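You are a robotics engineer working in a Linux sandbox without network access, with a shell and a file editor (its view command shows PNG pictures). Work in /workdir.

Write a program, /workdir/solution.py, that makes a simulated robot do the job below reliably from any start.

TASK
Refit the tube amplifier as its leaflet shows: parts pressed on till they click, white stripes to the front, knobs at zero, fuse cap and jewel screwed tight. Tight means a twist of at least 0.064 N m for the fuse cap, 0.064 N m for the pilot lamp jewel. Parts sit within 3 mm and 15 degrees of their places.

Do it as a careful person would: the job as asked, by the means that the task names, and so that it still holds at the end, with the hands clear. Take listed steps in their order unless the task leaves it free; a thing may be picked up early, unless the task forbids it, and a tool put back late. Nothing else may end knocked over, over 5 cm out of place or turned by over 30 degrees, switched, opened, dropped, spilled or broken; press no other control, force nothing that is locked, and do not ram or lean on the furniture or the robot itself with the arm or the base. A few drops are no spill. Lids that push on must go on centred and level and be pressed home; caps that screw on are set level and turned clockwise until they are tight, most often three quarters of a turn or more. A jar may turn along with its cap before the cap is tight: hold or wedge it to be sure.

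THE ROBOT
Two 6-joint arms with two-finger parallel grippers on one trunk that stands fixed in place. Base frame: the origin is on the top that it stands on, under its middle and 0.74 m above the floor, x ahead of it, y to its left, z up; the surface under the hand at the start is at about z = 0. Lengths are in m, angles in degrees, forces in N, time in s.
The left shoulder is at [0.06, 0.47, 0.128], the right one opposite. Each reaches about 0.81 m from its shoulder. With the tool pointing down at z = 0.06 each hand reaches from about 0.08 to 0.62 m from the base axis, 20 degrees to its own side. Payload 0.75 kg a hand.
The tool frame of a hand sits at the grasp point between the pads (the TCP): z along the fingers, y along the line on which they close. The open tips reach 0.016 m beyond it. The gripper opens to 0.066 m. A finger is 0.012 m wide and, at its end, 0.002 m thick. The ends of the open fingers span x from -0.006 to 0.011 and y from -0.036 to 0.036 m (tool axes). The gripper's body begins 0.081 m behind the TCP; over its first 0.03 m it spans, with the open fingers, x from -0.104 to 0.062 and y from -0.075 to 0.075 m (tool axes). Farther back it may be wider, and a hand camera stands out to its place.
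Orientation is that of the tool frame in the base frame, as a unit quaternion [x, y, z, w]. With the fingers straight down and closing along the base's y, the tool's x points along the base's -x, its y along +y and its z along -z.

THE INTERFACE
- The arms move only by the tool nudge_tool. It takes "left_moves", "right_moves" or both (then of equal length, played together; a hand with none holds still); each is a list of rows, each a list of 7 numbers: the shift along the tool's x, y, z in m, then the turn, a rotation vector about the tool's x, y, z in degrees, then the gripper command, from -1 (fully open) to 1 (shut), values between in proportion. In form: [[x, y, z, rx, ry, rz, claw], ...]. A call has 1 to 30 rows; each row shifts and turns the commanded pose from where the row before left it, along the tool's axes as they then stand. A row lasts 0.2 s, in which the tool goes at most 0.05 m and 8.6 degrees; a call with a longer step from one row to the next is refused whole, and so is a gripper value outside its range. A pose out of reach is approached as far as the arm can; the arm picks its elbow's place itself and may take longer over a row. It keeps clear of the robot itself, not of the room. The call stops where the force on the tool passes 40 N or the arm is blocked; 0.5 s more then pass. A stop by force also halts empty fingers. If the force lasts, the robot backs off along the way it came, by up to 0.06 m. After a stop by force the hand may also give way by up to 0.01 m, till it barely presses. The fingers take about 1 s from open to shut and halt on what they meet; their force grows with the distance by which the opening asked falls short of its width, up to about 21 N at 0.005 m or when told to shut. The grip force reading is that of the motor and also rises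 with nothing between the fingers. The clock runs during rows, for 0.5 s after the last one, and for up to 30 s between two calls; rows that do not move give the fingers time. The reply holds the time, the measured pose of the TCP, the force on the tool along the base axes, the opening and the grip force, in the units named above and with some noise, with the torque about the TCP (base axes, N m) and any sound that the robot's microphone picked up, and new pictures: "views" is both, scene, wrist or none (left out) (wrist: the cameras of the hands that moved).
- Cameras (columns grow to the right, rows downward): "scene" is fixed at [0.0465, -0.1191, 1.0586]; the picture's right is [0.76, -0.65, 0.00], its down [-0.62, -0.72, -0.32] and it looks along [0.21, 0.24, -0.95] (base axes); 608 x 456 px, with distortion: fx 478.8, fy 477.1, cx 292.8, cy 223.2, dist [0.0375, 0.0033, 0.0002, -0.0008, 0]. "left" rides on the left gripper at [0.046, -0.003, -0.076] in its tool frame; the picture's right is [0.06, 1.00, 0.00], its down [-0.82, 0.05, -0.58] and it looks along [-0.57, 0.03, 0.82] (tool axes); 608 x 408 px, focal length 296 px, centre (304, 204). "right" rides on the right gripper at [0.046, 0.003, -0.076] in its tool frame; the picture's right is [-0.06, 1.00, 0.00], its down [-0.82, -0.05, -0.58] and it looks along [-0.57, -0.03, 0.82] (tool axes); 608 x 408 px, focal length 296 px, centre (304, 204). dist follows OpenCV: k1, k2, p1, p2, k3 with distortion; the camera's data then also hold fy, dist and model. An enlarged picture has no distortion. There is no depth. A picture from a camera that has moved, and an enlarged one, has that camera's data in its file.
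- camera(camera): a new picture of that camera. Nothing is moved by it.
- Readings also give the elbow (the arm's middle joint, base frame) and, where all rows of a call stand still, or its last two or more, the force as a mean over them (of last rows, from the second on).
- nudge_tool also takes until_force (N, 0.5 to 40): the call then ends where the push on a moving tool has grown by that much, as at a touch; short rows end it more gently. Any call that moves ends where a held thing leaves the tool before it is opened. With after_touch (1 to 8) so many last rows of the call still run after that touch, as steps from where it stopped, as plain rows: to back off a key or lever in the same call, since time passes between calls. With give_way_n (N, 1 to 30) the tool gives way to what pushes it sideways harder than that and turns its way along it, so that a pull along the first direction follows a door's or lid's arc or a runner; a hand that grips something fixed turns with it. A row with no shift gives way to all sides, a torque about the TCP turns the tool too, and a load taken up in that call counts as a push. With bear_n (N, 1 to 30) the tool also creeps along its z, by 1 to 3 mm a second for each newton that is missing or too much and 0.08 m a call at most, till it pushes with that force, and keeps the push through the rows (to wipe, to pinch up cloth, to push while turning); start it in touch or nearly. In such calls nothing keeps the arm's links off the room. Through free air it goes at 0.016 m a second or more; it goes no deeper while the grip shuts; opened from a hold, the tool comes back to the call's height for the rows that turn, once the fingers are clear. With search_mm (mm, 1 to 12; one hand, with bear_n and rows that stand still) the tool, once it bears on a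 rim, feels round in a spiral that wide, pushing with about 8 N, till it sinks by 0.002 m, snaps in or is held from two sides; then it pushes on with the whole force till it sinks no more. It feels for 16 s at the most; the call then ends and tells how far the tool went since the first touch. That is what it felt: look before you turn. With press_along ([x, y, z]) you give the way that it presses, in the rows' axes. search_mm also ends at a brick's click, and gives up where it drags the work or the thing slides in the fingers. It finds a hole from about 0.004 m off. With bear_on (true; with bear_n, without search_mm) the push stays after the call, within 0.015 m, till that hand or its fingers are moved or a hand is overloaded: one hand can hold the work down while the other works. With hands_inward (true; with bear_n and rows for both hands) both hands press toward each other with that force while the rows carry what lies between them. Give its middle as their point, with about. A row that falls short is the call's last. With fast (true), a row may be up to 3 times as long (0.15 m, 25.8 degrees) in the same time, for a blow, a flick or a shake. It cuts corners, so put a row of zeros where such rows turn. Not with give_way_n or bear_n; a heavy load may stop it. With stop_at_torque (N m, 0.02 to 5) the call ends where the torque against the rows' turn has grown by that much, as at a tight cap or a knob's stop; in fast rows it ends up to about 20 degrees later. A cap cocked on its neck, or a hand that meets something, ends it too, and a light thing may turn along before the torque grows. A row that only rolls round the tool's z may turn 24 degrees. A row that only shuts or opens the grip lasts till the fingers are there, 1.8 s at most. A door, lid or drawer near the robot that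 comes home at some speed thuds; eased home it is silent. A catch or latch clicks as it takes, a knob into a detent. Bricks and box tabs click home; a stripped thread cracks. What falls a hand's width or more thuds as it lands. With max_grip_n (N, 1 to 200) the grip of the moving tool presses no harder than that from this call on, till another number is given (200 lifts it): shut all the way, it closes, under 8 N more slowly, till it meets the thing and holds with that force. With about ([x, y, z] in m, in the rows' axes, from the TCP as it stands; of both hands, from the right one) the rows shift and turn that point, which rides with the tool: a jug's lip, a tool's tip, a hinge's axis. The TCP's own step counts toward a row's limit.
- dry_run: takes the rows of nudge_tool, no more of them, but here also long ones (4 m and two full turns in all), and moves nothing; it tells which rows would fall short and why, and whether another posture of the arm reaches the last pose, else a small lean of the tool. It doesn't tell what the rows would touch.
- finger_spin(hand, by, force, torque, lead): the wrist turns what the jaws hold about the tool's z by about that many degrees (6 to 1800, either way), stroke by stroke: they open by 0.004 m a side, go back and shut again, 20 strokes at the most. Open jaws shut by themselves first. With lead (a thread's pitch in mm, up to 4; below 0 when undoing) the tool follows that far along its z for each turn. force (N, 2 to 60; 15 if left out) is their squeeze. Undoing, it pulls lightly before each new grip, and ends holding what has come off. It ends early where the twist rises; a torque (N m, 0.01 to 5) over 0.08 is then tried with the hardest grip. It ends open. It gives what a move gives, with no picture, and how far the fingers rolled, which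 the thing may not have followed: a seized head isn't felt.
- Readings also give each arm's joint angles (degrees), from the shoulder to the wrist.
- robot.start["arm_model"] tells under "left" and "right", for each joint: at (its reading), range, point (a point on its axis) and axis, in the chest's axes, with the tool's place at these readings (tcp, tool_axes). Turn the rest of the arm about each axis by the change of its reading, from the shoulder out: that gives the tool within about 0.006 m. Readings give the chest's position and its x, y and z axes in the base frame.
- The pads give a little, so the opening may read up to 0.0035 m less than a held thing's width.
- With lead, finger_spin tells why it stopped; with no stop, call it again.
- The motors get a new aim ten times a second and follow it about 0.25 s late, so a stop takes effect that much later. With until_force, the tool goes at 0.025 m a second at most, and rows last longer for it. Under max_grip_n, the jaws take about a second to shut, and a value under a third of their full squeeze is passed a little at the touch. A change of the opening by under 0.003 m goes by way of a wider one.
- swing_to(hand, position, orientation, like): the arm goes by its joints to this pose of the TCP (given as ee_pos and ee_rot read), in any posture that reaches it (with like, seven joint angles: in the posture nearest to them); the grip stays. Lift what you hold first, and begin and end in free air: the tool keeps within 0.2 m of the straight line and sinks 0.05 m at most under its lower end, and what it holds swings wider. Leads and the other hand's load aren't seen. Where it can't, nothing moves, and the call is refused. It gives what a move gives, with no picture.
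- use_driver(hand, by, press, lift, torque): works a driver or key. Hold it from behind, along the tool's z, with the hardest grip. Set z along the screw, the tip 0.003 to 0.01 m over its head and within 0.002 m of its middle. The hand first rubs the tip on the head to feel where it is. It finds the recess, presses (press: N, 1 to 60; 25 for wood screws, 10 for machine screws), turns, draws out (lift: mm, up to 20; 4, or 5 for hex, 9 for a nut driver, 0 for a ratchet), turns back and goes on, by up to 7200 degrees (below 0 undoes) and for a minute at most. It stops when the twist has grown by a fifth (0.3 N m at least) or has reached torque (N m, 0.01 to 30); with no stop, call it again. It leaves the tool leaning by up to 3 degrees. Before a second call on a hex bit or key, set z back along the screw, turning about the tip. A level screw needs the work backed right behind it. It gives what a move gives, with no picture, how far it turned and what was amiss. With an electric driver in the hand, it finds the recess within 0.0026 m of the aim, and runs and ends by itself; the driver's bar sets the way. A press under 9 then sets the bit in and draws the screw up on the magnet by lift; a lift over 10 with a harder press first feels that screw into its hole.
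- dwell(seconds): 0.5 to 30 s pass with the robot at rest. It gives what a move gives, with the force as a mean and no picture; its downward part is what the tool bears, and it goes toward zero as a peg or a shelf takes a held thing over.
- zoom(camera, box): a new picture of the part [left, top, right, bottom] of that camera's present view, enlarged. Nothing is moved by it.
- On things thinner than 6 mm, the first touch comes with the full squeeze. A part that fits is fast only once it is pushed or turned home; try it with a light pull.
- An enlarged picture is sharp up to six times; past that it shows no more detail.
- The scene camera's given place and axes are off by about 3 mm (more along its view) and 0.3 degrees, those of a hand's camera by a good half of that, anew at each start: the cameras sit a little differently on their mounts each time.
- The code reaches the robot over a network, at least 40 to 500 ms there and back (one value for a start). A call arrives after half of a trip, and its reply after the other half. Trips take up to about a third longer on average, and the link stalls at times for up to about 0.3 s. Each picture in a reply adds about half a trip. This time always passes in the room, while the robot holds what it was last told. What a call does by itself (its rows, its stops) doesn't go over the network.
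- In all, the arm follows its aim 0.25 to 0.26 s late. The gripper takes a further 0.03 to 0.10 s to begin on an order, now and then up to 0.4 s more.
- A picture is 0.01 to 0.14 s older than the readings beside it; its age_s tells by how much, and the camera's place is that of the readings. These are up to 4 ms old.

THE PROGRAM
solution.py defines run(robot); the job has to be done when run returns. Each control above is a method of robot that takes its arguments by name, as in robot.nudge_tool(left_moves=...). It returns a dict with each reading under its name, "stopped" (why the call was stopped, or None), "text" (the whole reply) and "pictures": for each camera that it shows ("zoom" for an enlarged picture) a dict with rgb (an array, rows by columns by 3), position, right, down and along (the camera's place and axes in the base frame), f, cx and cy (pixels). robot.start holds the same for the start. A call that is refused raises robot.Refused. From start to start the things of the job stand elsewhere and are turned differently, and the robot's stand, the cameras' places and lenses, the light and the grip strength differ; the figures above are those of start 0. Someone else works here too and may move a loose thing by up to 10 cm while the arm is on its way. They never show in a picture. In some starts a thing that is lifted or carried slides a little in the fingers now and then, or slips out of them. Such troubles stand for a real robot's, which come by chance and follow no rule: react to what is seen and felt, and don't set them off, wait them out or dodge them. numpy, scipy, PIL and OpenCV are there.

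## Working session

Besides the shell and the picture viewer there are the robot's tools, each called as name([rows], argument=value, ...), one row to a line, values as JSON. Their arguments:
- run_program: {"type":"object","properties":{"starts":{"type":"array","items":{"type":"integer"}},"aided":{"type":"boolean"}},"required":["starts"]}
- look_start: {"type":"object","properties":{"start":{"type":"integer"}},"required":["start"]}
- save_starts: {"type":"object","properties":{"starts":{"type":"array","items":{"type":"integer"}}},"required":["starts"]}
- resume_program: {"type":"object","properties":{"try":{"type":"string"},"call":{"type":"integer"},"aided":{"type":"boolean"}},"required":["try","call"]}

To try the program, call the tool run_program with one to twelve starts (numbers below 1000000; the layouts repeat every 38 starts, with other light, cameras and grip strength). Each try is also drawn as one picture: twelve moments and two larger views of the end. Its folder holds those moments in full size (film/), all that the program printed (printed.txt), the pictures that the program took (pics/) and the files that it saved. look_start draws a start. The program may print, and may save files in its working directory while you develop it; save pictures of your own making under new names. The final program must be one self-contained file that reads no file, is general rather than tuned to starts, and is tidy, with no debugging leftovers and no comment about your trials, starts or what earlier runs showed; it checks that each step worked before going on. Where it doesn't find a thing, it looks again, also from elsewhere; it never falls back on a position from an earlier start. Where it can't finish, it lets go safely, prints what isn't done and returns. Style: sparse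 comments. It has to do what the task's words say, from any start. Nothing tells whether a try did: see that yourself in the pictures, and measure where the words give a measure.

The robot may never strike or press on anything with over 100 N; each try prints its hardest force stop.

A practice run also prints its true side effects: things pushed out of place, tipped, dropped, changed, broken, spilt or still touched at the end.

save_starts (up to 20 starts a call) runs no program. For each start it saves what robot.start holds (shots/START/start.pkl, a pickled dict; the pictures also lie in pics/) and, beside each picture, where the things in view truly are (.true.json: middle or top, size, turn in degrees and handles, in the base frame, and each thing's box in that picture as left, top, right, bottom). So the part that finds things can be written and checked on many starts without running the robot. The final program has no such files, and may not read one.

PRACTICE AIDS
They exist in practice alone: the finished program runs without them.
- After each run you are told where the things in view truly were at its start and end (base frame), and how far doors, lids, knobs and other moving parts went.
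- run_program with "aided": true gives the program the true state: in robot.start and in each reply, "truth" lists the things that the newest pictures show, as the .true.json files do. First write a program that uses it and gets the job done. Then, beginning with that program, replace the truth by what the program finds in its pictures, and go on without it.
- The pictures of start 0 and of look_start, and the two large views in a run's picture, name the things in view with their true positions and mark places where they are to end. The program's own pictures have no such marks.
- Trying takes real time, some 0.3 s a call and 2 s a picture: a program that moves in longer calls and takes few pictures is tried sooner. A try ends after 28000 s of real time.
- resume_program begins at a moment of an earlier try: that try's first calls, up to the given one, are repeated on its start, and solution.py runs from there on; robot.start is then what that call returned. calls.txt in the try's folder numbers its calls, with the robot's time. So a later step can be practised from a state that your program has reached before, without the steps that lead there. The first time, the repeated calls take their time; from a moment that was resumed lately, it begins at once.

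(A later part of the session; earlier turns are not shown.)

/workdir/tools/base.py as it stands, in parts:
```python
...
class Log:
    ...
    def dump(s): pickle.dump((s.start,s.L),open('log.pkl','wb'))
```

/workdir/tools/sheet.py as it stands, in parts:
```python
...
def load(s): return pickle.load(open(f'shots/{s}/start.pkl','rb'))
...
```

View /workdir/tmp/a.png

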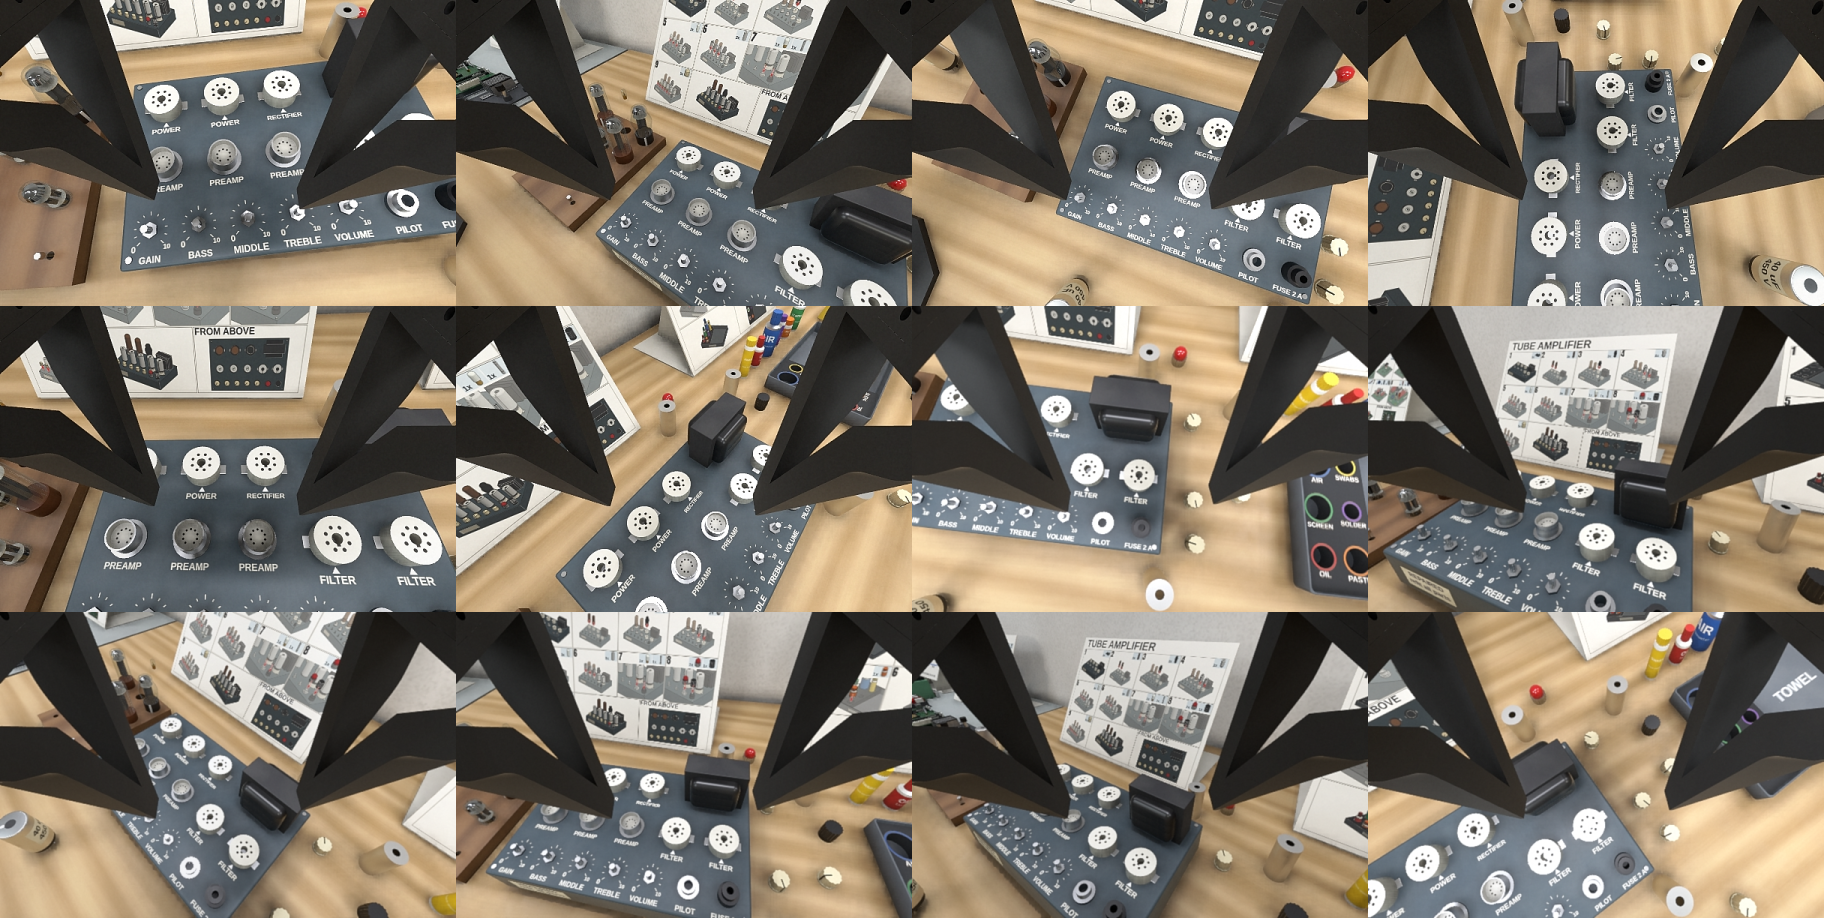

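```bash
cd /workdir; cat > tmp/sfm1.py <<'E'
import sys; sys.path.insert(0,'tools')
from base import *
from scipy.optimize import least_squares
from scipy.sparse import lil_matrix
st,L=pickle.load(open('runs/006_start0/log.pkl','rb'))
pics=[]
for n,k,r in L:
    if n in('camera','zoom'): pics.append(dict(r['pictures'][list(r['pictures'])[0]],cam=k['camera'],kind=n,read=last))
    else: last=r
Z=0.05;S=3000;X0=0.48;Y0=0.25
def KR(p): return np.array([[p['f'],0,p['cx']],[0,p['f'],p['cy']],[0,0,1]]),np.array([p['right'],p['down'],p['along']])
def Hm(p):
    K,R=KR(p);return K@R@(np.array([[0,-1/S,X0],[-1/S,0,Y0],[0,0,Z]])-np.outer(p['position'],[0,0,1]))
sift=cv2.SIFT_create(contrastThreshold=0.04)
F=[]
for p in pics:
    H=Hm(p);o=cv2.warpPerspective(p['rgb'],H,(1250,850),flags=cv2.WARP_INVERSE_MAP|cv2.INTER_CUBIC)
    g=cv2.cvtColor(o,cv2.COLOR_RGB2GRAY)
    of=o.astype(int);m=((of[...,2]-of[...,0])>8).astype(np.uint8); m=cv2.morphologyEx(m,cv2.MORPH_CLOSE,np.ones((15,15)));m=cv2.erode(m,np.ones((5,5)))
    kp,d=sift.detectAndCompute(cv2.GaussianBlur(g,(0,0),1.2),m)
    xy=np.array([k.pt for k in kp]).reshape(-1,2)
    F.append((xy,d,cv2.perspectiveTransform(xy[None],H)[0] if len(xy) else xy))
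M=[]
bf=cv2.BFMatcher()
for i in range(len(F)):
    for j in range(i):
        if len(F[i][0])<10 or len(F[j][0])<10: continue
        mask=(np.linalg.norm(F[i][0][:,None]-F[j][0][None],axis=2)<85).astype(np.uint8)
        mm=[m[0] for m in bf.knnMatch(F[i][1],F[j][1],2,mask=mask) if len(m)==2 and m[0].distance<0.7*m[1].distance]
        if len(mm)<15: continue
        a=np.array([m.queryIdx for m in mm]);b=np.array([m.trainIdx for m in mm])
        H,inl=cv2.findHomography(F[i][0][a],F[j][0][b],cv2.RANSAC,1.5)
        if H is None: continue
        inl=inl[:,0]>0
        if inl.sum()>=15:
            k=np.random.permutation(inl.sum())[:40]
            M.append((i,j,F[i][2][a[inl]][k],F[j][2][b[inl]][k]))
print(len(M),'pairs')
I=np.concatenate([[m[0]]*len(m[2]) for m in M]);J=np.concatenate([[m[1]]*len(m[2]) for m in M]);A=np.vstack([m[2] for m in M]);B=np.vstack([m[3] for m in M])
N=len(pics)
grp=[];g=-1
for i,p in enumerate(pics):
    if p['kind']=='camera' or pics[i-1]['kind']=='camera': g+=1
    grp.append(g)
grp=np.array(grp);G=g+1
R0=np.array([KR(p)[1].T for p in pics]);P0=np.array([p['position'] for p in pics]);Kf=np.array([[p['f'],p['cx'],p['cy']] for p in pics])
def pose(x):
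    x=x.reshape(G,6)[grp];return Rot.from_rotvec(x[:,:3]).as_matrix()@R0,P0+x[:,3:]
def back(R,P,I,A):
    d=np.einsum('nij,nj->ni',R[I],np.c_[(A-Kf[I,1:])/Kf[I,:1],np.ones(len(A))]);return P[I]+d*((Z-P[I,2])/d[:,2])[:,None]
def res(x):
    R,P=pose(x);e=(back(R,P,I,A)-back(R,P,J,B))[:,:2]/0.0002
    xx=x.reshape(G,6)
    return np.r_[e.ravel(),(xx[:,:3]/0.05).ravel(),(xx[:,3:]/0.005).ravel()]
sp=lil_matrix((2*len(I)+6*G,6*G))
for k in range(6):
    for o in(0,1):
        sp[np.arange(len(I))*2+o,grp[I]*6+k]=1;sp[np.arange(len(I))*2+o,grp[J]*6+k]=1
sp[2*len(I):,:]=1
def res2(x):
    R,P=pose(x);X=back(R,P,I,A);c=np.einsum('nji,nj->ni',R[J],X-P[J]);e1=(c[:,:2]/c[:,2:]*Kf[J,:1]+Kf[J,1:]-B)/np.sqrt(Kf[J,:1]/296)/0.3
    e1=e1/(1+(e1**2).sum(1,keepdims=True)/sc**2)**.25
    xx=x.reshape(G,6)
    return np.r_[e1.ravel(),(xx[:,:3]/0.05).ravel(),(xx[:,3:]/0.005).ravel()]
x=np.zeros(6*G)
for sc in(10,1,1):
    for it in range(6):
        r=res2(x);Jm=np.stack([(res2(x+1e-6*e)-r)/1e-6 for e in np.eye(6*G)],1).astype(np.float32)
        x=x-np.linalg.solve((Jm.T@Jm).astype(float)+1e-3*np.eye(6*G),Jm.T@r)
    print(np.median(np.abs(res2(x))))
R,P=pose(x)
xx=x.reshape(G,6)
for g in range(G):
    i=np.where(grp==g)[0][0];print(pics[i]['cam'],((I==i)|(J==i)).sum(),np.degrees(xx[g,:3]).round(1),(xx[g,3:]*1000).round(1),pics[i]['read'][pics[i]['cam']+'_joint angles'])
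for p,r,q in zip(pics,R,P): p['R']=r;p['P']=q
pickle.dump(pics,open('tmp/sfm1.pkl','wb'))
E
time python3 tmp/sfm1.py
```

```text
759 pairs
0.7245316097706536
0.3939940255965513
0.33054370799479504
left 1376 [1.8 1.4 3.7] [43.7 40.6  8.6] [55.4, 18.2, 0.0, 79.0, 6.5, 90.7, 44.1]
left 1264 [2.  1.1 4.1] [44.7 35.4  8.6] [66.9, 16.1, 0.0, 68.1, -8.6, 97.2, 93.2]
left 1388 [1.9 1.9 2.9] [49.7 42.6 12.5] [45.6, 25.0, 0.0, 57.5, 22.3, 109.2, 65.2]
left 1057 [0.6 2.3 3.5] [33.  51.7  7.6] [44.0, -17.1, 0.0, 109.5, 11.6, 69.2, -33.7]
left 1261 [1.4 1.2 4. ] [48.1 43.7 11.5] [58.8, 44.7, 0.0, 24.8, -13.7, 123.9, -43.7]
left 183 [1.  1.3 3.9] [22.9 49.6  6.4] [72.0, -44.6, 0.0, 118.9, -12.9, 78.5, 24.8]
left 1097 [1.7 1.4 3.8] [46.3 40.7  8.4] [54.0, 25.8, 0.0, 64.9, 2.4, 91.8, 50.0]
left 954 [1.3 1.5 3.8] [43.2 45.5 12. ] [52.4, 19.9, 0.0, 60.9, -0.1, 98.9, -4.4]
left 1440 [1.8 1.3 3.6] [45.2 39.4 11.1] [58.1, 26.1, 0.0, 55.9, 3.8, 104.0, 38.3]
left 1447 [1.9 1.7 3.4] [46.2 39.9 10. ] [52.9, 15.5, 0.0, 74.4, 11.7, 94.0, 77.6]
left 1423 [2.1 1.3 3.3] [47.3 37.  11.3] [58.2, 26.6, 0.0, 51.0, 11.4, 106.9, 71.1]
left 1182 [1.4 1.5 3.8] [43.7 44.5 11.2] [59.6, 22.1, 0.0, 58.8, -0.6, 100.5, -19.1]
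left 1199 [1.8 1.3 3.5] [49.5 41.1  9.6] [55.3, 47.7, 0.0, 29.0, 2.8, 117.2, 12.5]
left 1274 [2.  1.3 3.3] [48.5 42.4  8.9] [55.5, 51.4, 0.0, 15.2, 7.4, 122.2, 30.9]
left 1032 [1.2 1.3 4.4] [35.2 45.3  3.7] [64.0, -8.9, 0.0, 113.8, -15.7, 53.8, 36.5]
left 991 [0.9 1.9 3.8] [40.5 49.5  9.4] [46.7, 8.6, 0.0, 81.9, 2.5, 80.8, -16.0]
left 1146 [1.6 1.4 3.9] [45.  41.1  7.1] [56.3, 24.5, 0.0, 68.1, -1.8, 85.9, 40.1]
left 1026 [1.7 1.  4.3] [34.3 40.9  7.2] [70.6, -7.2, 0.0, 102.5, -11.7, 76.6, 52.9]
left 895 [1.4 0.4 4.8] [41.8 38.6  1.7] [72.4, 12.5, 0.0, 95.5, -29.9, 70.1, 89.8]
left 718 [1.8 1.5 3. ] [50.3 46.5  9.5] [42.2, 48.6, 0.0, 21.0, 14.0, 119.2, 59.8]
left 547 [ 1.9 -1.3  3.1] [37.5 47.2  9.1] [43.5, 51.2, 0.0, 16.1, 13.3, 120.3, 54.2]
left 1534 [2.1 1.3 3.7] [45.7 36.3  9.2] [62.4, 20.7, 0.0, 64.8, 3.2, 96.6, 74.9]
left 177 [2.  1.6 3.9] [47.7 38.   5.1] [58.6, 20.0, 0.0, 79.3, 2.3, 82.7, 94.9]
right 1248 [-0.8 -0.9 -0.1] [43.1 35.1 10.2] [54.8, 44.1, 0.0, 24.2, 16.7, 125.8, 50.7]
right 1177 [ 1.4 -0.3  0.6] [35.9 29.9  7.3] [75.5, 11.8, 0.0, 86.9, -24.4, 65.1, 55.7]
right 915 [ 0.2 -0.7 -0.1] [41.8 30.5 12.3] [61.9, 27.2, 0.0, 44.9, -2.3, 107.3, 11.3]
right 874 [0.8 0.2 0.5] [43.1 22.4  7.9] [65.1, -7.9, 0.0, 107.4, -3.2, 55.5, 1.6]
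right 1154 [ 0.7 -0.7 -0.1] [37.3 31.9 11.2] [68.9, 25.9, 0.0, 49.9, -7.2, 99.2, 50.8]
right 959 [ 1.  -0.3  0.3] [41.4 25.8  9.9] [66.0, -0.2, 0.0, 91.2, -11.3, 70.1, 27.4]
right 1042 [ 0.8 -0.6  0. ] [35.9 28.6 11.5] [74.8, 15.0, 0.0, 66.4, -9.5, 92.8, 52.7]
right 1190 [-0.8 -0.2  0. ] [48.4 35.5 10.8] [47.1, 30.0, 0.0, 47.3, 20.9, 105.0, 80.8]
right 1127 [ 0.3 -0.9  0.2] [45.6 30.9  7.9] [59.9, 28.1, 0.0, 63.1, -5.1, 91.7, -36.8]
right 954 [ 1.6 -0.7  0.4] [31.1 34.   8.1] [82.4, 29.9, 0.0, 56.7, -29.5, 88.9, 81.6]
right 1159 [ 0.1 -0.8 -0.1] [45.4 31.7  9.5] [54.3, 26.1, 0.0, 55.7, -2.0, 97.2, 9.0]
right 906 [-0.  -1.  -0.2] [44.4 31.9 11.4] [56.2, 37.3, 0.0, 30.5, -2.0, 120.1, 0.5]
right 16 [ 0.8 -0.9  0.2] [35.4 17.6  9.1] [75.9, -30.6, 0.0, 125.9, -17.9, 57.2, 31.6]
right 713 [ 0.9 -0.8 -0.1] [36.5 33.9 12.4] [72.7, 29.5, 0.0, 40.4, -15.2, 107.4, 83.0]
right 735 [-0.3 -0.5  0.1] [45.9 35.6  7.8] [52.2, 26.2, 0.0, 63.9, 9.1, 90.6, 74.2]
right 882 [ 0.3 -0.9 -0.1] [44.8 29.5 11.1] [58.0, 28.7, 0.0, 45.1, -3.4, 108.1, -17.7]
right 890 [ 0.3 -0.6  0.2] [45.2 24.7  9.9] [59.5, 5.3, 0.0, 86.7, -1.4, 83.1, -11.9]
right 1287 [-0.7 -1.  -0.1] [46.4 34.  10.5] [49.7, 40.4, 0.0, 29.8, 10.0, 125.4, 29.1]
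right 1057 [ 0.1 -1.1  0. ] [41.  30.2  9.8] [63.7, 30.2, 0.0, 50.7, -2.4, 109.2, 3.5]
right 713 [ 1.7 -0.1  0.8] [35.  24.6  6.8] [86.9, -3.7, 0.0, 110.4, -35.3, 62.4, 80.5]
right 1314 [ 0.4 -0.7  0.2] [44.1 29.2  7.3] [61.3, 20.6, 0.0, 74.1, -4.4, 83.1, -17.9]
right 553 [1.  0.  0.5] [44.5 20.9  8.4] [60.7, -17.2, 0.0, 114.8, -8.6, 54.5, 14.0]
right 0 [ 0.2 -0.6  0.2] [45.3 26.   7.5] [56.6, -3.1, 0.0, 105.1, -3.0, 71.8, 52.3]
real	0m42.692s
user	0m45.258s
sys	0m3.098s
```

```bash
cd /workdir; cat > tmp/sfm2.py <<'E'
import sys; sys.path.insert(0,'tools')
from base import *
pics=pickle.load(open('tmp/sfm1.pkl','rb'))
Z=0.05;S=5000;X0=0.52;Y0=0.26
st=[];
for p in pics:
    if p['cam']!='left' and p['kind']=='camera': continue
    K=np.array([[p['f'],0,p['cx']],[0,p['f'],p['cy']],[0,0,1]])
    H=K@p['R'].T@(np.array([[0,-1/S,X0],[-1/S,0,Y0],[0,0,Z]])-np.outer(p['P'],[0,0,1]))
    g=cv2.cvtColor(p['rgb'],cv2.COLOR_RGB2GRAY)
    g=np.where(cv2.dilate((cv2.blur(p['rgb'][...,2],(5,5))<45).astype(np.uint8),np.ones((7,7)))>0,0,g).astype(np.uint8)
    o=cv2.warpPerspective(g,H,(1800,1300),flags=cv2.WARP_INVERSE_MAP|cv2.INTER_LINEAR)
    st.append(o)
st=np.array(st);out=np.zeros(st.shape[1:],np.uint8)
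for y in range(0,1300,100):
    a=np.sort(st[:,y:y+100],0);n=(a>10).sum(0);out[y:y+100]=np.take_along_axis(a,np.clip(len(a)-1-n//2,0,len(a)-1)[None],0)[0]
cv2.imwrite('tmp/a.png',out)
E
python3 tmp/sfm2.py
```

```text
(no output)
```

View /workdir/tmp/a.png

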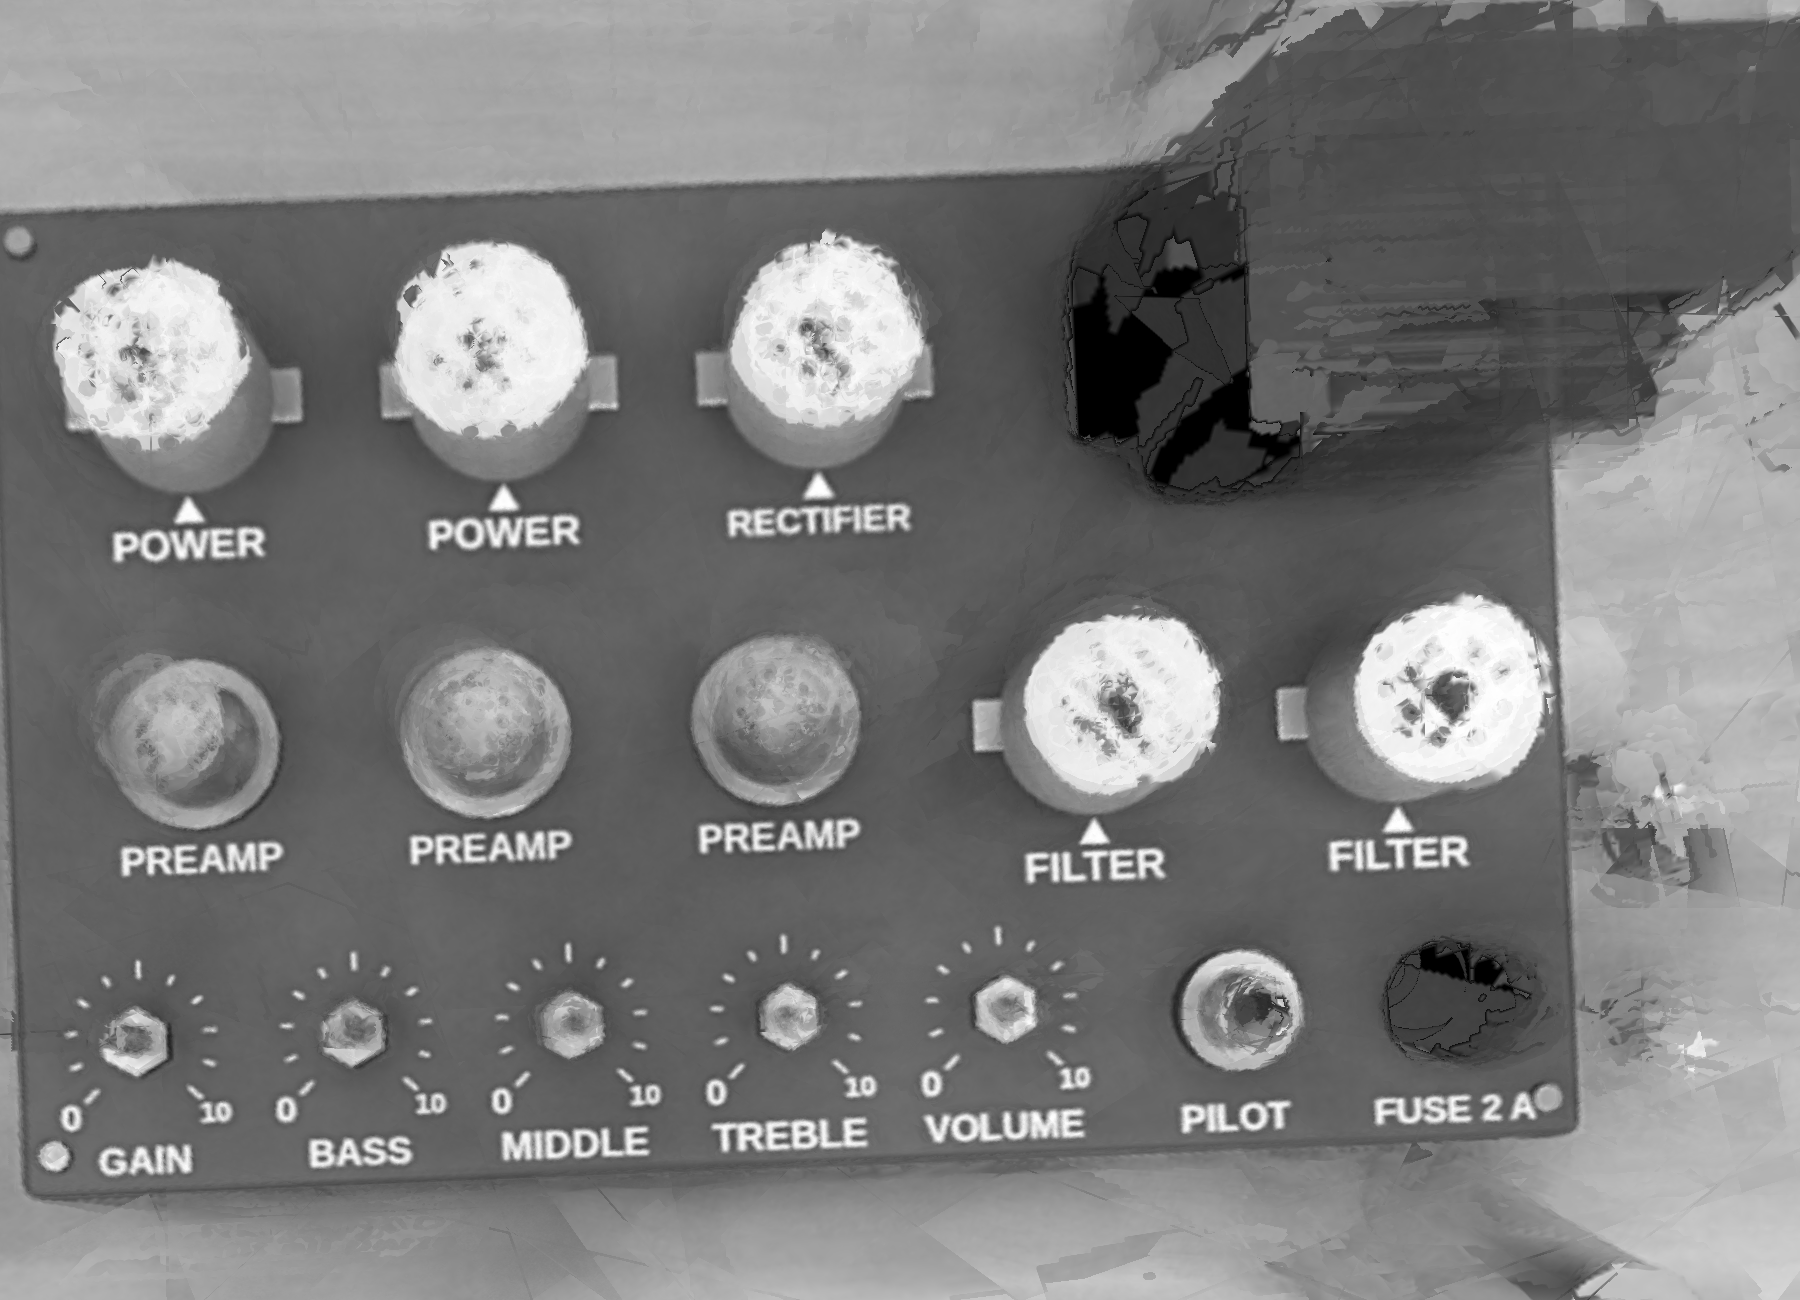

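```bash
cd /workdir; cp tmp/a.png tmp/mosaic0.png; cat > tmp/m1.py <<'E'
import cv2,numpy as np
np.set_printoptions(precision=2,suppress=True,linewidth=200)
g=cv2.imread('tmp/mosaic0.png',0).astype(np.float32)
c=np.array([[19,242],[55,1156],[1548,1098]])
a=np.arctan2(*(c[2]-c[1])[::-1]);print(np.degrees(a),np.degrees(np.arctan2(*(c[1]-c[0]))),np.linalg.norm(c[2]-c[1])/5,np.linalg.norm(c[1]-c[0])/5)
mid=(c[0]+c[2])/2
M=cv2.getRotationMatrix2D(tuple(map(float,mid)),np.degrees(a),1);M[:,2]+=np.array([800,500])-mid
o=cv2.warpAffine(g,M,(1600,1000),flags=cv2.INTER_CUBIC);cv2.imwrite('tmp/mosaic1.png',o)
t=o-cv2.morphologyEx(o,cv2.MORPH_OPEN,np.ones((31,31)))
m=(t>50).astype(np.uint8)
n,lab,s,ce=cv2.connectedComponentsWithStats(m)
ti=[ce[i] for i in range(1,n) if 25<s[i,4]<130 and ce[i,1]>700 and ce[i,1]<890]
ti=(np.array(ti)-[800,500])/5
for k in range(5):
    cx=-130+43.1*k+0;sel=ti[np.linalg.norm(ti-[cx,70],axis=1)<18]
    A=np.c_[2*sel,np.ones(len(sel))];x=np.linalg.lstsq(A,(sel**2).sum(1),rcond=None)[0]
    d=sel-x[:2];print(k,len(sel),x[:2],np.linalg.norm(d,axis=1),np.degrees(np.arctan2(d[:,0],-d[:,1])))
m2=cv2.morphologyEx(m,cv2.MORPH_CLOSE,np.ones((1,12)))
n,lab,s,ce=cv2.connectedComponentsWithStats(m2)
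for i in range(1,n):
    if 15<s[i,3]<40 and s[i,4]>200: print('cx %.1f cy %.1f w %.1f h %.1f'%((s[i,0]+s[i,2]/2-800.5)/5,(s[i,1]+s[i,3]/2-500.5)/5,s[i,2]/5,s[i,3]/5))
E
python3 tmp/m1.py; fc-list | head; python3 -c "import torch" ; python3 -c "import sklearn"; python3 -c "import matplotlib"; python3 -c "import mujoco"; python3 -c "import numba"
```

```text
-2.224705288271797 2.2555606319452415 298.8252332049621 182.94173935983008
0 10 [-130.87   68.62] [13.82 13.61 12.97 13.95 13.21 14.4  13.54  7.82 14.57 14.08] [  -2.1   -30.74   27.23  -57.61   56.39  -84.23   84.6   -88.13 -110.78  112.31]
1 9 [-88.2   69.26] [14.48 13.97 13.64 13.87 13.83 14.04 14.   13.94 14.16] [  -0.    -27.5    27.01  -54.17   54.86  -81.54   82.11 -108.45  108.91]
2 9 [-45.14  69.23] [14.49 13.91 13.65 13.97 13.92 14.   13.92 13.95 14.2 ] [  -0.61  -27.7    27.23  -54.51   54.73  -81.27   81.73 -108.49  109.15]
3 10 [-1.79 68.1 ] [13.46 13.12 12.54 13.55 12.93 14.23 13.53  5.69 14.63 14.26] [  -1.62  -31.01   27.77  -58.82   57.61  -86.     86.17 -110.01 -112.13  113.64]
4 9 [40.86 69.13] [14.52 13.87 13.61 13.91 13.89 13.92 13.92 14.   14.14] [  -0.47  -27.87   27.15  -54.49   54.97  -81.34   82.03 -108.7   109.19]
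cx -149.5 cy -91.7 w 5.2 h 5.2
cx 82.9 cy -80.5 w 6.0 h 6.4
cx -105.0 cy -65.7 w 2.6 h 6.8
cx -115.6 cy -52.9 w 7.4 h 5.6
cx -124.6 cy -51.9 w 6.2 h 6.0
cx -117.4 cy -36.6 w 6.2 h 5.4
cx -54.4 cy -36.5 w 6.2 h 5.6
cx 8.6 cy -36.6 w 6.2 h 5.4
cx -117.7 cy -29.8 w 30.4 h 6.6
cx -54.7 cy -29.8 w 30.4 h 6.6
cx 8.4 cy -29.8 w 36.6 h 5.8
cx 72.5 cy -7.1 w 16.0 h 3.2
cx 60.1 cy -5.3 w 6.4 h 4.0
cx 67.0 cy 6.3 w 7.8 h 6.4
cx -117.6 cy 33.2 w 32.6 h 6.2
cx -59.7 cy 33.1 w 32.4 h 6.0
cx -1.9 cy 33.0 w 32.4 h 6.2
cx 61.0 cy 34.6 w 6.2 h 5.4
cx 121.7 cy 34.7 w 6.4 h 5.2
cx 121.7 cy 41.3 w 28.0 h 6.4
cx 60.9 cy 41.5 w 28.0 h 6.4
cx 133.4 cy 62.8 w 9.4 h 4.6
cx 141.4 cy 69.8 w 10.6 h 7.4
cx 128.4 cy 78.0 w 16.2 h 6.6
cx -145.7 cy 84.0 w 4.4 h 5.4
cx -102.6 cy 83.9 w 4.2 h 5.2
cx -59.5 cy 83.9 w 4.0 h 5.2
cx -16.6 cy 83.8 w 4.2 h 5.4
cx 26.6 cy 83.8 w 4.2 h 5.4
cx -116.7 cy 83.9 w 6.4 h 4.4
cx -73.6 cy 83.8 w 6.2 h 4.2
cx -30.8 cy 83.9 w 6.2 h 4.4
cx 12.3 cy 83.8 w 6.4 h 4.2
cx 55.2 cy 83.7 w 6.2 h 4.4
cx -149.5 cy 91.4 w 6.4 h 6.2
cx 133.5 cy 92.2 w 37.6 h 7.0
cx 40.7 cy 92.8 w 32.0 h 6.2
cx 87.1 cy 92.7 w 22.0 h 6.0
cx -131.3 cy 92.9 w 18.8 h 6.0
cx -88.1 cy 92.9 w 20.8 h 6.0
cx -45.1 cy 92.9 w 29.6 h 6.0
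cx -2.3 cy 92.9 w 31.2 h 6.0[ WARN:0@0.048] global loadsave.cpp:1063 imwrite_ Unsupported depth image for selected encoder is fallbacked to CV_8U.
bash: fc-list: command not found
Traceback (most recent call last):
  File "<string>", line 1, in <module>
    import torch
ModuleNotFoundError: No module named 'torch'
Traceback (most recent call last):
  File "<string>", line 1, in <module>
    import sklearn
ModuleNotFoundError: No module named 'sklearn'
Traceback (most recent call last):
  File "<string>", line 1, in <module>
    import matplotlib
ModuleNotFoundError: No module named 'matplotlib'
Traceback (most recent call last):
  File "<string>", line 1, in <module>
    import numba
ModuleNotFoundError: No module named 'numba'
```

```bash
cd /workdir; cat > tools/pr.py <<'E'
import numpy as np, cv2
from scipy.spatial.transform import Rotation as Rot
DECK=0.05
DIALS=[-131,-88,-45,-2,41]
DIAL_V=69.1
ADV=dict(zip('ABCDEFGILMNOPRSTUVW 012',[722,722,722,722,667,611,778,278,611,833,722,778,667,722,667,611,722,667,944,278,556,556,556]))
WORDS=[('POWER',-117.5,-29.8,8.2),('POWER',-54.5,-29.8,8.2),('RECTIFIER',8.5,-29.8,7.0),
 ('PREAMP',-117.6,33.1,7.75),('PREAMP',-59.7,33.1,7.75),('PREAMP',-1.8,33.1,7.75),('FILTER',61,41.4,8.2),('FILTER',121.7,41.4,8.2),
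 ('GAIN',-131,92.9,7.75),('BASS',-88,92.9,7.3),('MIDDLE',-45,92.9,7.75),('TREBLE',-2,92.9,7.75),('VOLUME',41,92.9,7.5),('PILOT',87,92.8,7.5),('FUSE 2',129,92.6,7.5)]
def word(text,em,s):
    w=int(round(sum(ADV[c] for c in text)*em/1000*s)); h=int(round(.70*em*s))
    out=np.zeros((h,w),np.float32); x=0
    for c in text:
        a=ADV[c]*em/1000*s
        if c!=' ':
            g=np.zeros((200,200),np.uint8); cv2.putText(g,c,(30,160),cv2.FONT_HERSHEY_SIMPLEX,5,255,25)
            ys,xs=np.nonzero(g); g=g[ys.min():ys.max()+1,xs.min():xs.max()+1]
            l=(.01 if c in 'ATVW' else .04 if c in 'COGS012' else .067)*em*s; r=(.067 if c in 'IMNU' else .01 if c in 'ATVW' else .035)*em*s
            i,j=int(round(x+l)),int(round(x+a-r))
            out[:,i:j]=cv2.resize(g,(j-i,h),interpolation=cv2.INTER_AREA)/255
        x+=a
    return out
E
cat > tmp/m2.py <<'E'
import sys; sys.path.insert(0,'tools')
from pr import *
o=cv2.imread('tmp/mosaic1.png',0).astype(np.float32)
k=1.002
o2=cv2.warpAffine(o,np.array([[k/2,0,800-1600*k/2],[0,k/2,500-1000*k/2]]),(3200,2000),flags=cv2.WARP_INVERSE_MAP|cv2.INTER_CUBIC)
W=WORDS+[('0',d-14.6,83.9,7) for d in DIALS]+[('10',d+14.3,83.9,6) for d in DIALS]
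for t,u,v,em in W:
    best=(0,)
    for e in np.arange(em-.6,em+.6,.05):
        w=np.pad(word(t,e,10),12);w=cv2.GaussianBlur(w,(0,0),3)
        x0=int(1600+u*10-w.shape[1]/2-20);y0=int(1000+v*10-w.shape[0]/2-8)
        r=cv2.matchTemplate(o2[y0:y0+w.shape[0]+16,x0:x0+w.shape[1]+40],w,cv2.TM_CCOEFF_NORMED)
        _,m,_,l=cv2.minMaxLoc(r)
        if m>best[0]:best=(m,e,(x0+l[0]+(w.shape[1]-1)/2-1600)/10,(y0+l[1]+(w.shape[0]-1)/2-1000)/10)
    print(t,np.round(best,2))
cv2.imwrite('tmp/a.png',np.vstack([o2[1650:2000,100:1300],o2[550:800,100:1300]]).astype(np.uint8))
E
python3 tmp/m2.py
```

```text
POWER [   0.94    8.1  -117.75  -29.6 ]
POWER [  0.94   8.1  -54.85 -29.6 ]
RECTIFIER [  0.94   6.95   8.2  -29.7 ]
PREAMP [   0.94    7.65 -117.7    33.05]
PREAMP [  0.94   7.65 -59.9   33.05]
PREAMP [ 0.94  7.65 -2.3  33.05]
FILTER [ 0.92  7.95 60.45 41.35]
FILTER [  0.91   7.95 121.15  41.35]
GAIN [   0.95    7.55 -131.2    92.8 ]
BASS [  0.97   7.55 -88.25  92.8 ]
MIDDLE [  0.95   7.8  -45.3   92.8 ]
TREBLE [ 0.94  7.8  -2.35 92.8 ]
VOLUME [ 0.94  7.45 40.6  92.65]
PILOT [ 0.94  7.55 86.65 92.6 ]
FUSE 2 [  0.93   7.3  127.05  92.6 ]
0 [   0.97    7.2  -145.65   83.85]
0 [   0.97    7.2  -102.75   83.75]
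0 [  0.98   7.2  -59.65  83.65]
0 [  0.97   7.2  -16.85  83.65]
0 [ 0.97  7.2  26.15 83.65]
10 [   0.88    6.   -117.     83.75]
10 [  0.86   6.   -74.1   83.75]
10 [  0.87   6.   -31.2   83.65]
10 [ 0.87  6.   11.7  83.65]
10 [ 0.88  6.   54.6  83.65]
```

```bash
cd /workdir; cat > tools/pr.py <<'E'
import numpy as np, cv2
from scipy.spatial.transform import Rotation as Rot
DECK=0.05
DIALS=[-131.0,-88.1,-45.1,-2.2,40.8]
DIAL_V=69.05
ADV=dict(zip('ABCDEFGILMNOPRSTUVW 012',[722,722,722,722,667,611,778,278,611,833,722,778,667,722,667,611,722,667,944,278,556,556,556]))
WORDS=[('POWER',-117.75,-29.6,8.1),('POWER',-54.85,-29.6,8.1),('RECTIFIER',8.2,-29.7,6.95),
 ('PREAMP',-117.7,33.05,7.65),('PREAMP',-59.9,33.05,7.65),('PREAMP',-2.3,33.05,7.65),('FILTER',60.45,41.35,7.95),('FILTER',121.15,41.35,7.95),
 ('GAIN',-131.2,92.8,7.55),('BASS',-88.25,92.8,7.55),('MIDDLE',-45.3,92.8,7.8),('TREBLE',-2.35,92.8,7.8),('VOLUME',40.6,92.65,7.45),('PILOT',86.65,92.6,7.55),('FUSE 2',127.05,92.6,7.3)]
ARROWS=[(-117.3,-36.5),(-54.4,-36.5),(8.5,-36.5),(60.9,34.6),(121.5,34.6)]
def word(text,em,s):
    w=int(round(sum(ADV[c] for c in text)*em/1000*s)); h=int(round(.70*em*s))
    out=np.zeros((h,w),np.float32); x=0
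    for c in text:
        a=ADV[c]*em/1000*s
        if c!=' ':
            g=np.zeros((200,200),np.uint8); cv2.putText(g,c,(30,160),cv2.FONT_HERSHEY_SIMPLEX,5,255,25)
            ys,xs=np.nonzero(g); g=g[ys.min():ys.max()+1,xs.min():xs.max()+1]
            l=(.01 if c in 'ATVW' else .04 if c in 'COGS012' else .067)*em*s; r=(.067 if c in 'IMNU' else .01 if c in 'ATVW' else .035)*em*s
            i,j=int(round(x+l)),int(round(x+a-r))
            out[:,i:j]=cv2.resize(g,(j-i,h),interpolation=cv2.INTER_AREA)/255
        x+=a
    return out
def pose(R=np.eye(3),p=(0,0,0)):
    T=np.eye(4);T[:3,:3]=R;T[:3,3]=p;return T
inv=np.linalg.inv
def uv(u,v,z=0): return np.array([-v,-u,z])/1000
class Print:
    U,V=180,125
    def __init__(self):
        s=12; im=np.zeros((2*self.V*s,2*self.U*s),np.float32)
        px=lambda u,v:np.array([(u+self.U)*s-.5,(v+self.V)*s-.5])
        def poly(pts): cv2.fillConvexPoly(im,np.int32(np.round([px(*p)*16 for p in pts])),1.,shift=4)
        def write(t,u,v,em):
            w=word(t,em,s);x,y=np.int32(np.round(px(u,v)-(np.array(w.shape[::-1])-1)/2));im[y:y+w.shape[0],x:x+w.shape[1]]=w;return w.shape[1]/s
        self.big,self.small=[],[]
        for t,u,v,em in WORDS:
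            w=write(t,u,v,em);self.big.append((u,v,w/2+1,4));self.small+=[(u+k*w/4,v,w/4+.5,3.8) for k in(-1,1)]
        for u,v in ARROWS:
            poly([(u,v-2.9),(u+3.3,v+2.7),(u-3.3,v+2.7)]);self.small.append((u,v+.8,5,3))
        for u in DIALS:
            write('0',u-14.65,83.7,7.2);write('10',u+13.9,83.7,6)
            for k in range(-5,6):
                d=np.array([np.sin(np.radians(27*k)),-np.cos(np.radians(27*k))]);n=d[::-1]*[.45,-.45];c=np.array([u,DIAL_V]);r=16.3 if k%5==0 else 15.1
                poly([c+12.7*d+n,c+r*d+n,c+r*d-n,c+12.7*d-n])
            self.big+=[(u,55.5,14,4.5),(u,83,18,5)]
            self.small+=[(u,55.8,8.5,4),(u-13,67,3.5,9),(u+13,67,3.5,9),(u-13,82.5,5,5.2),(u+13,82.5,5.2,5.2)]
        self.image={k:cv2.GaussianBlur(cv2.resize(im,None,fx=k/s,fy=k/s,interpolation=cv2.INTER_AREA),(0,0),.45*k if k>1 else .7) for k in(1,2,4)}
    def flat(self,g,K,T,s):
        A=np.array([[0,-1/s,self.V-.5/s],[-1/s,0,self.U-.5/s],[0,0,1000]])/1000
        H=K@inv(T)[:3][:,[0,1,3]]@A
        return cv2.warpPerspective(g,H,(2*self.U*s,2*self.V*s),flags=cv2.WARP_INVERSE_MAP|cv2.INTER_CUBIC),H
    def match(self,g,K,T,s,patches,reach,least):
        o,H=self.flat(g,K,T,s);X,U,Q=[],[],[];r=int(np.ceil(reach*s))
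        for i,(u,v,a,b) in enumerate(patches):
            x0,x1,y0,y1=[int(round(t*s)) for t in(u-a+self.U,u+a+self.U,v-b+self.V,v+b+self.V)]
            c=np.array([x0+x1-1,y0+y1-1])/2
            h=H@np.array([[x0,x1,x0,x1],[y0,y0,y1,y1],[1,1,1,1]]);e=h[:2]/h[2]
            if h[2].min()<=0 or e.min()<1 or e[0].max()>g.shape[1]-2 or e[1].max()>g.shape[0]-2: continue
            m=cv2.matchTemplate(o[y0-r:y1+r,x0-r:x1+r],self.image[s][y0:y1,x0:x1],cv2.TM_CCOEFF_NORMED)
            _,q,_,(j,k)=cv2.minMaxLoc(m)
            if q<least or not(0<j<2*r and 0<k<2*r): continue
            d=np.array([j-r+peak(m[k,j-1:j+2]),k-r+peak(m[k-1:k+2,j])])
            h=H@np.r_[c+d,1];U.append(h[:2]/h[2]);X.append(uv((c[0]+.5)/s-self.U,(c[1]+.5)/s-self.V));Q.append((i,q))
        return np.array(X),np.array(U),Q
def peak(y): return .5*(y[0]-y[2])/min(y[0]-2*y[1]+y[2],-1e-9)
def project(K,T,X):
    c=(np.asarray(X)-T[:3,3])@T[:3,:3];return (c/c[...,2:])[...,:2]*K[0,0]+K[:2,2]
def shifted(T,x): return pose(Rot.from_rotvec(x[:3]).as_matrix()@T[:3,:3],T[:3,3]+x[3:])
def resect(K,T,T0,X,U,px,sig):
    for scale in(8,4,2,1,1,1):
        f=lambda x:(project(K,shifted(T,x),X)-U).ravel()/px
        r=f(np.zeros(6));J=np.stack([(f(1e-6*e)-r)/1e-6 for e in np.eye(6)],1)
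        e=np.linalg.norm(r.reshape(-1,2),axis=1);w=np.repeat(1/(1+(e/(2*scale))**2)**2,2)
        d=np.r_[Rot.from_matrix(T[:3,:3]@T0[:3,:3].T).as_rotvec(),T[:3,3]-T0[:3,3]]
        A=J.T@(J*w[:,None])+np.diag(sig**-2.)
        T=shifted(T,-np.linalg.solve(A,J.T@(w*r)+d/sig**2))
    return T,e,inv(A)
def camera(p):
    return np.array([[p['f'],0,p['cx']],[0,p['f'],p['cy']],[0,0,1]]),pose(Rot.from_matrix(np.array([p['right'],p['down'],p['along']]).T).as_matrix(),p['position'])
PR=Print()
def locate(g,K,T,wide=True):
    T0=T;k=K[0,0]/296
    for s,pa,reach,least,px in ([(1,PR.big,16,.6,1.5),(2,PR.big,6,.6,.7)] if wide else [])+[(2,PR.small,3,.7,.3),(4,PR.small,1,.75,.15)]:
        X,U,Q=PR.match(g,K,T,s,pa,reach,least)
        if len(X)<5: return None
        T,e,C=resect(K,T,T0,X,U,px*k,np.array([.05]*3+[.01]*3))
    return T,e,C,X,U,Q
def search(g,K,T):
    best=(0,)
    t=PR.image[1][25:-25,25:-25];t=cv2.GaussianBlur(t,(0,0),2);t=cv2.resize(t-cv2.GaussianBlur(t,(0,0),6),None,fx=.5,fy=.5,interpolation=cv2.INTER_AREA)
    for a in range(-30,31,3):
        C=pose(Rot.from_euler('z',a,degrees=True).as_matrix(),[.36,.03,DECK])
        A=np.array([[0,-1,249.5],[-1,0,319.5],[0,0,1000]])/1000
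        o=cv2.warpPerspective(g,K@inv(inv(C)@T)[:3][:,[0,1,3]]@A,(640,500),flags=cv2.WARP_INVERSE_MAP|cv2.INTER_LINEAR)
        base=cv2.morphologyEx(o,cv2.MORPH_OPEN,np.ones((5,5)));o=np.clip((o-base)/(base+15),0,.6)
        o=cv2.GaussianBlur(o,(0,0),2);o=cv2.resize(o-cv2.GaussianBlur(o,(0,0),6),None,fx=.5,fy=.5,interpolation=cv2.INTER_AREA)
        _,q,_,(j,k)=cv2.minMaxLoc(cv2.matchTemplate(o,t,cv2.TM_CCORR))
        if q>best[0]: best=(q,C@pose(p=uv(2*j+155-320,2*k+100-250)))
    return best[1]
gray=lambda p:p['rgb'].astype(np.float32).mean(2)
E
cat > tmp/loc1.py <<'E'
import sys,pickle,time; sys.path.insert(0,'tools')
from pr import *
np.set_printoptions(precision=2,suppress=True,linewidth=200)
out={}
for run in sys.argv[1:]:
    st,L=pickle.load(open(f'runs/{run}/log.pkl','rb'));C={};D=[]
    for n,k,r in L:
        if n not in('camera','zoom'): last=r;continue
        p=list(r['pictures'].values())[0];K,T=camera(p);g=gray(p);c=k['camera'];t=time.time()
        if c not in C: C[c]=search(g,K,T)
        x=locate(g,K,inv(C[c])@T)
        if x is None or (x[1]<3).sum()<8: print(c,n,'fail');continue
        if not any(d['cam']==c for d in D): C[c]=T@inv(x[0])
        D.append(dict(cam=c,kind=n,K=K,Tread=T,T=x[0],X=x[3],U=x[4],Q=x[5],e=x[1],cov=x[2],read=last,pic=p))
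        E=T@inv(x[0])
        if run.endswith('t0') and len(D)%3==0:print(c,n,len(x[1]),np.median(x[1]).round(2),'sig',np.degrees(np.diag(x[2])[:3]**.5),np.diag(x[2])[3:]**.5*1000,'chassis',E[:3,3]*1000,Rot.from_matrix(E[:3,:3]).as_rotvec(degrees=True),round(time.time()-t,2))
    out[run]=(st,D)
pickle.dump(out,open('tmp/loc1.pkl','wb'))
E
python3 tmp/loc1.py 006_start0 006_start15
```

```text
left camera 59 0.86 sig [0.05 0.12 0.02] [0.59 0.26 0.1 ] chassis [343.01  49.5   40.88] [-1.93 -1.88 -0.65] 0.06
left camera fail
left camera 23 1.1 sig [0.05 0.14 0.02] [0.5  0.21 0.1 ] chassis [343.15  53.27  44.05] [-1.65 -1.54 -1.49] 0.04
left camera 52 1.03 sig [0.05 0.1  0.02] [0.45 0.22 0.09] chassis [345.11  50.23  44.27] [-1.92 -1.91 -1.17] 0.06
left camera 27 0.95 sig [0.09 0.18 0.01] [0.66 0.31 0.07] chassis [340.68  54.58  41.55] [-1.76 -1.24 -1.32] 0.04
left camera 28 0.8 sig [0.1  0.1  0.03] [0.48 0.42 0.3 ] chassis [343.8   48.95  44.54] [-0.82 -1.92 -1.54] 0.05
left camera fail
left camera fail
left camera fail
left camera 55 0.86 sig [0.05 0.06 0.02] [0.29 0.24 0.11] chassis [346.25  50.06  43.85] [-2.09 -1.36 -1.45] 0.06
left zoom fail
left zoom fail
left zoom fail
left zoom fail
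left zoom fail
left zoom fail
left zoom fail
left zoom fail
left zoom fail
right camera 32 0.64 sig [0.11 0.12 0.03] [0.64 0.52 0.38] chassis [340.19  71.44  36.84] [-0.34  0.65  2.36] 0.06
right camera 45 0.87 sig [0.05 0.07 0.02] [0.32 0.18 0.36] chassis [344.41  71.85  36.42] [-1.02  0.23  1.93] 0.06
right camera 53 0.73 sig [0.03 0.04 0.02] [0.18 0.1  0.18] chassis [337.74  71.07  41.44] [-0.31  0.94  2.12] 0.06
right camera 22 0.49 sig [0.07 0.09 0.02] [0.51 0.32 0.36] chassis [335.87  71.26  38.92] [-0.03  1.06  2.43] 0.06
right camera fail
right camera 33 0.78 sig [0.07 0.1  0.02] [0.54 0.28 0.39] chassis [336.37  71.97  38.11] [-0.31  0.8   2.38] 0.06
right camera 42 0.63 sig [0.06 0.07 0.02] [0.32 0.22 0.26] chassis [339.83  72.19  38.8 ] [-0.15  1.05  2.23] 0.06
right camera 27 0.68 sig [0.06 0.08 0.03] [0.36 0.2  0.47] chassis [344.06  76.15  37.49] [-1.09 -0.21  1.67] 0.06
right zoom fail
right zoom fail
right zoom fail
right zoom fail
right zoom fail
right zoom fail
right zoom fail
right zoom fail
right zoom fail
left camera fail
left camera fail
left zoom fail
left zoom fail
left zoom fail
left zoom fail
left zoom fail
left zoom fail
left zoom fail
left zoom fail
left zoom fail
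right camera fail
right camera fail
right zoom fail
right zoom fail
right zoom fail
right zoom fail
right zoom fail
right zoom fail
right zoom fail
right zoom fail
right zoom fail
```

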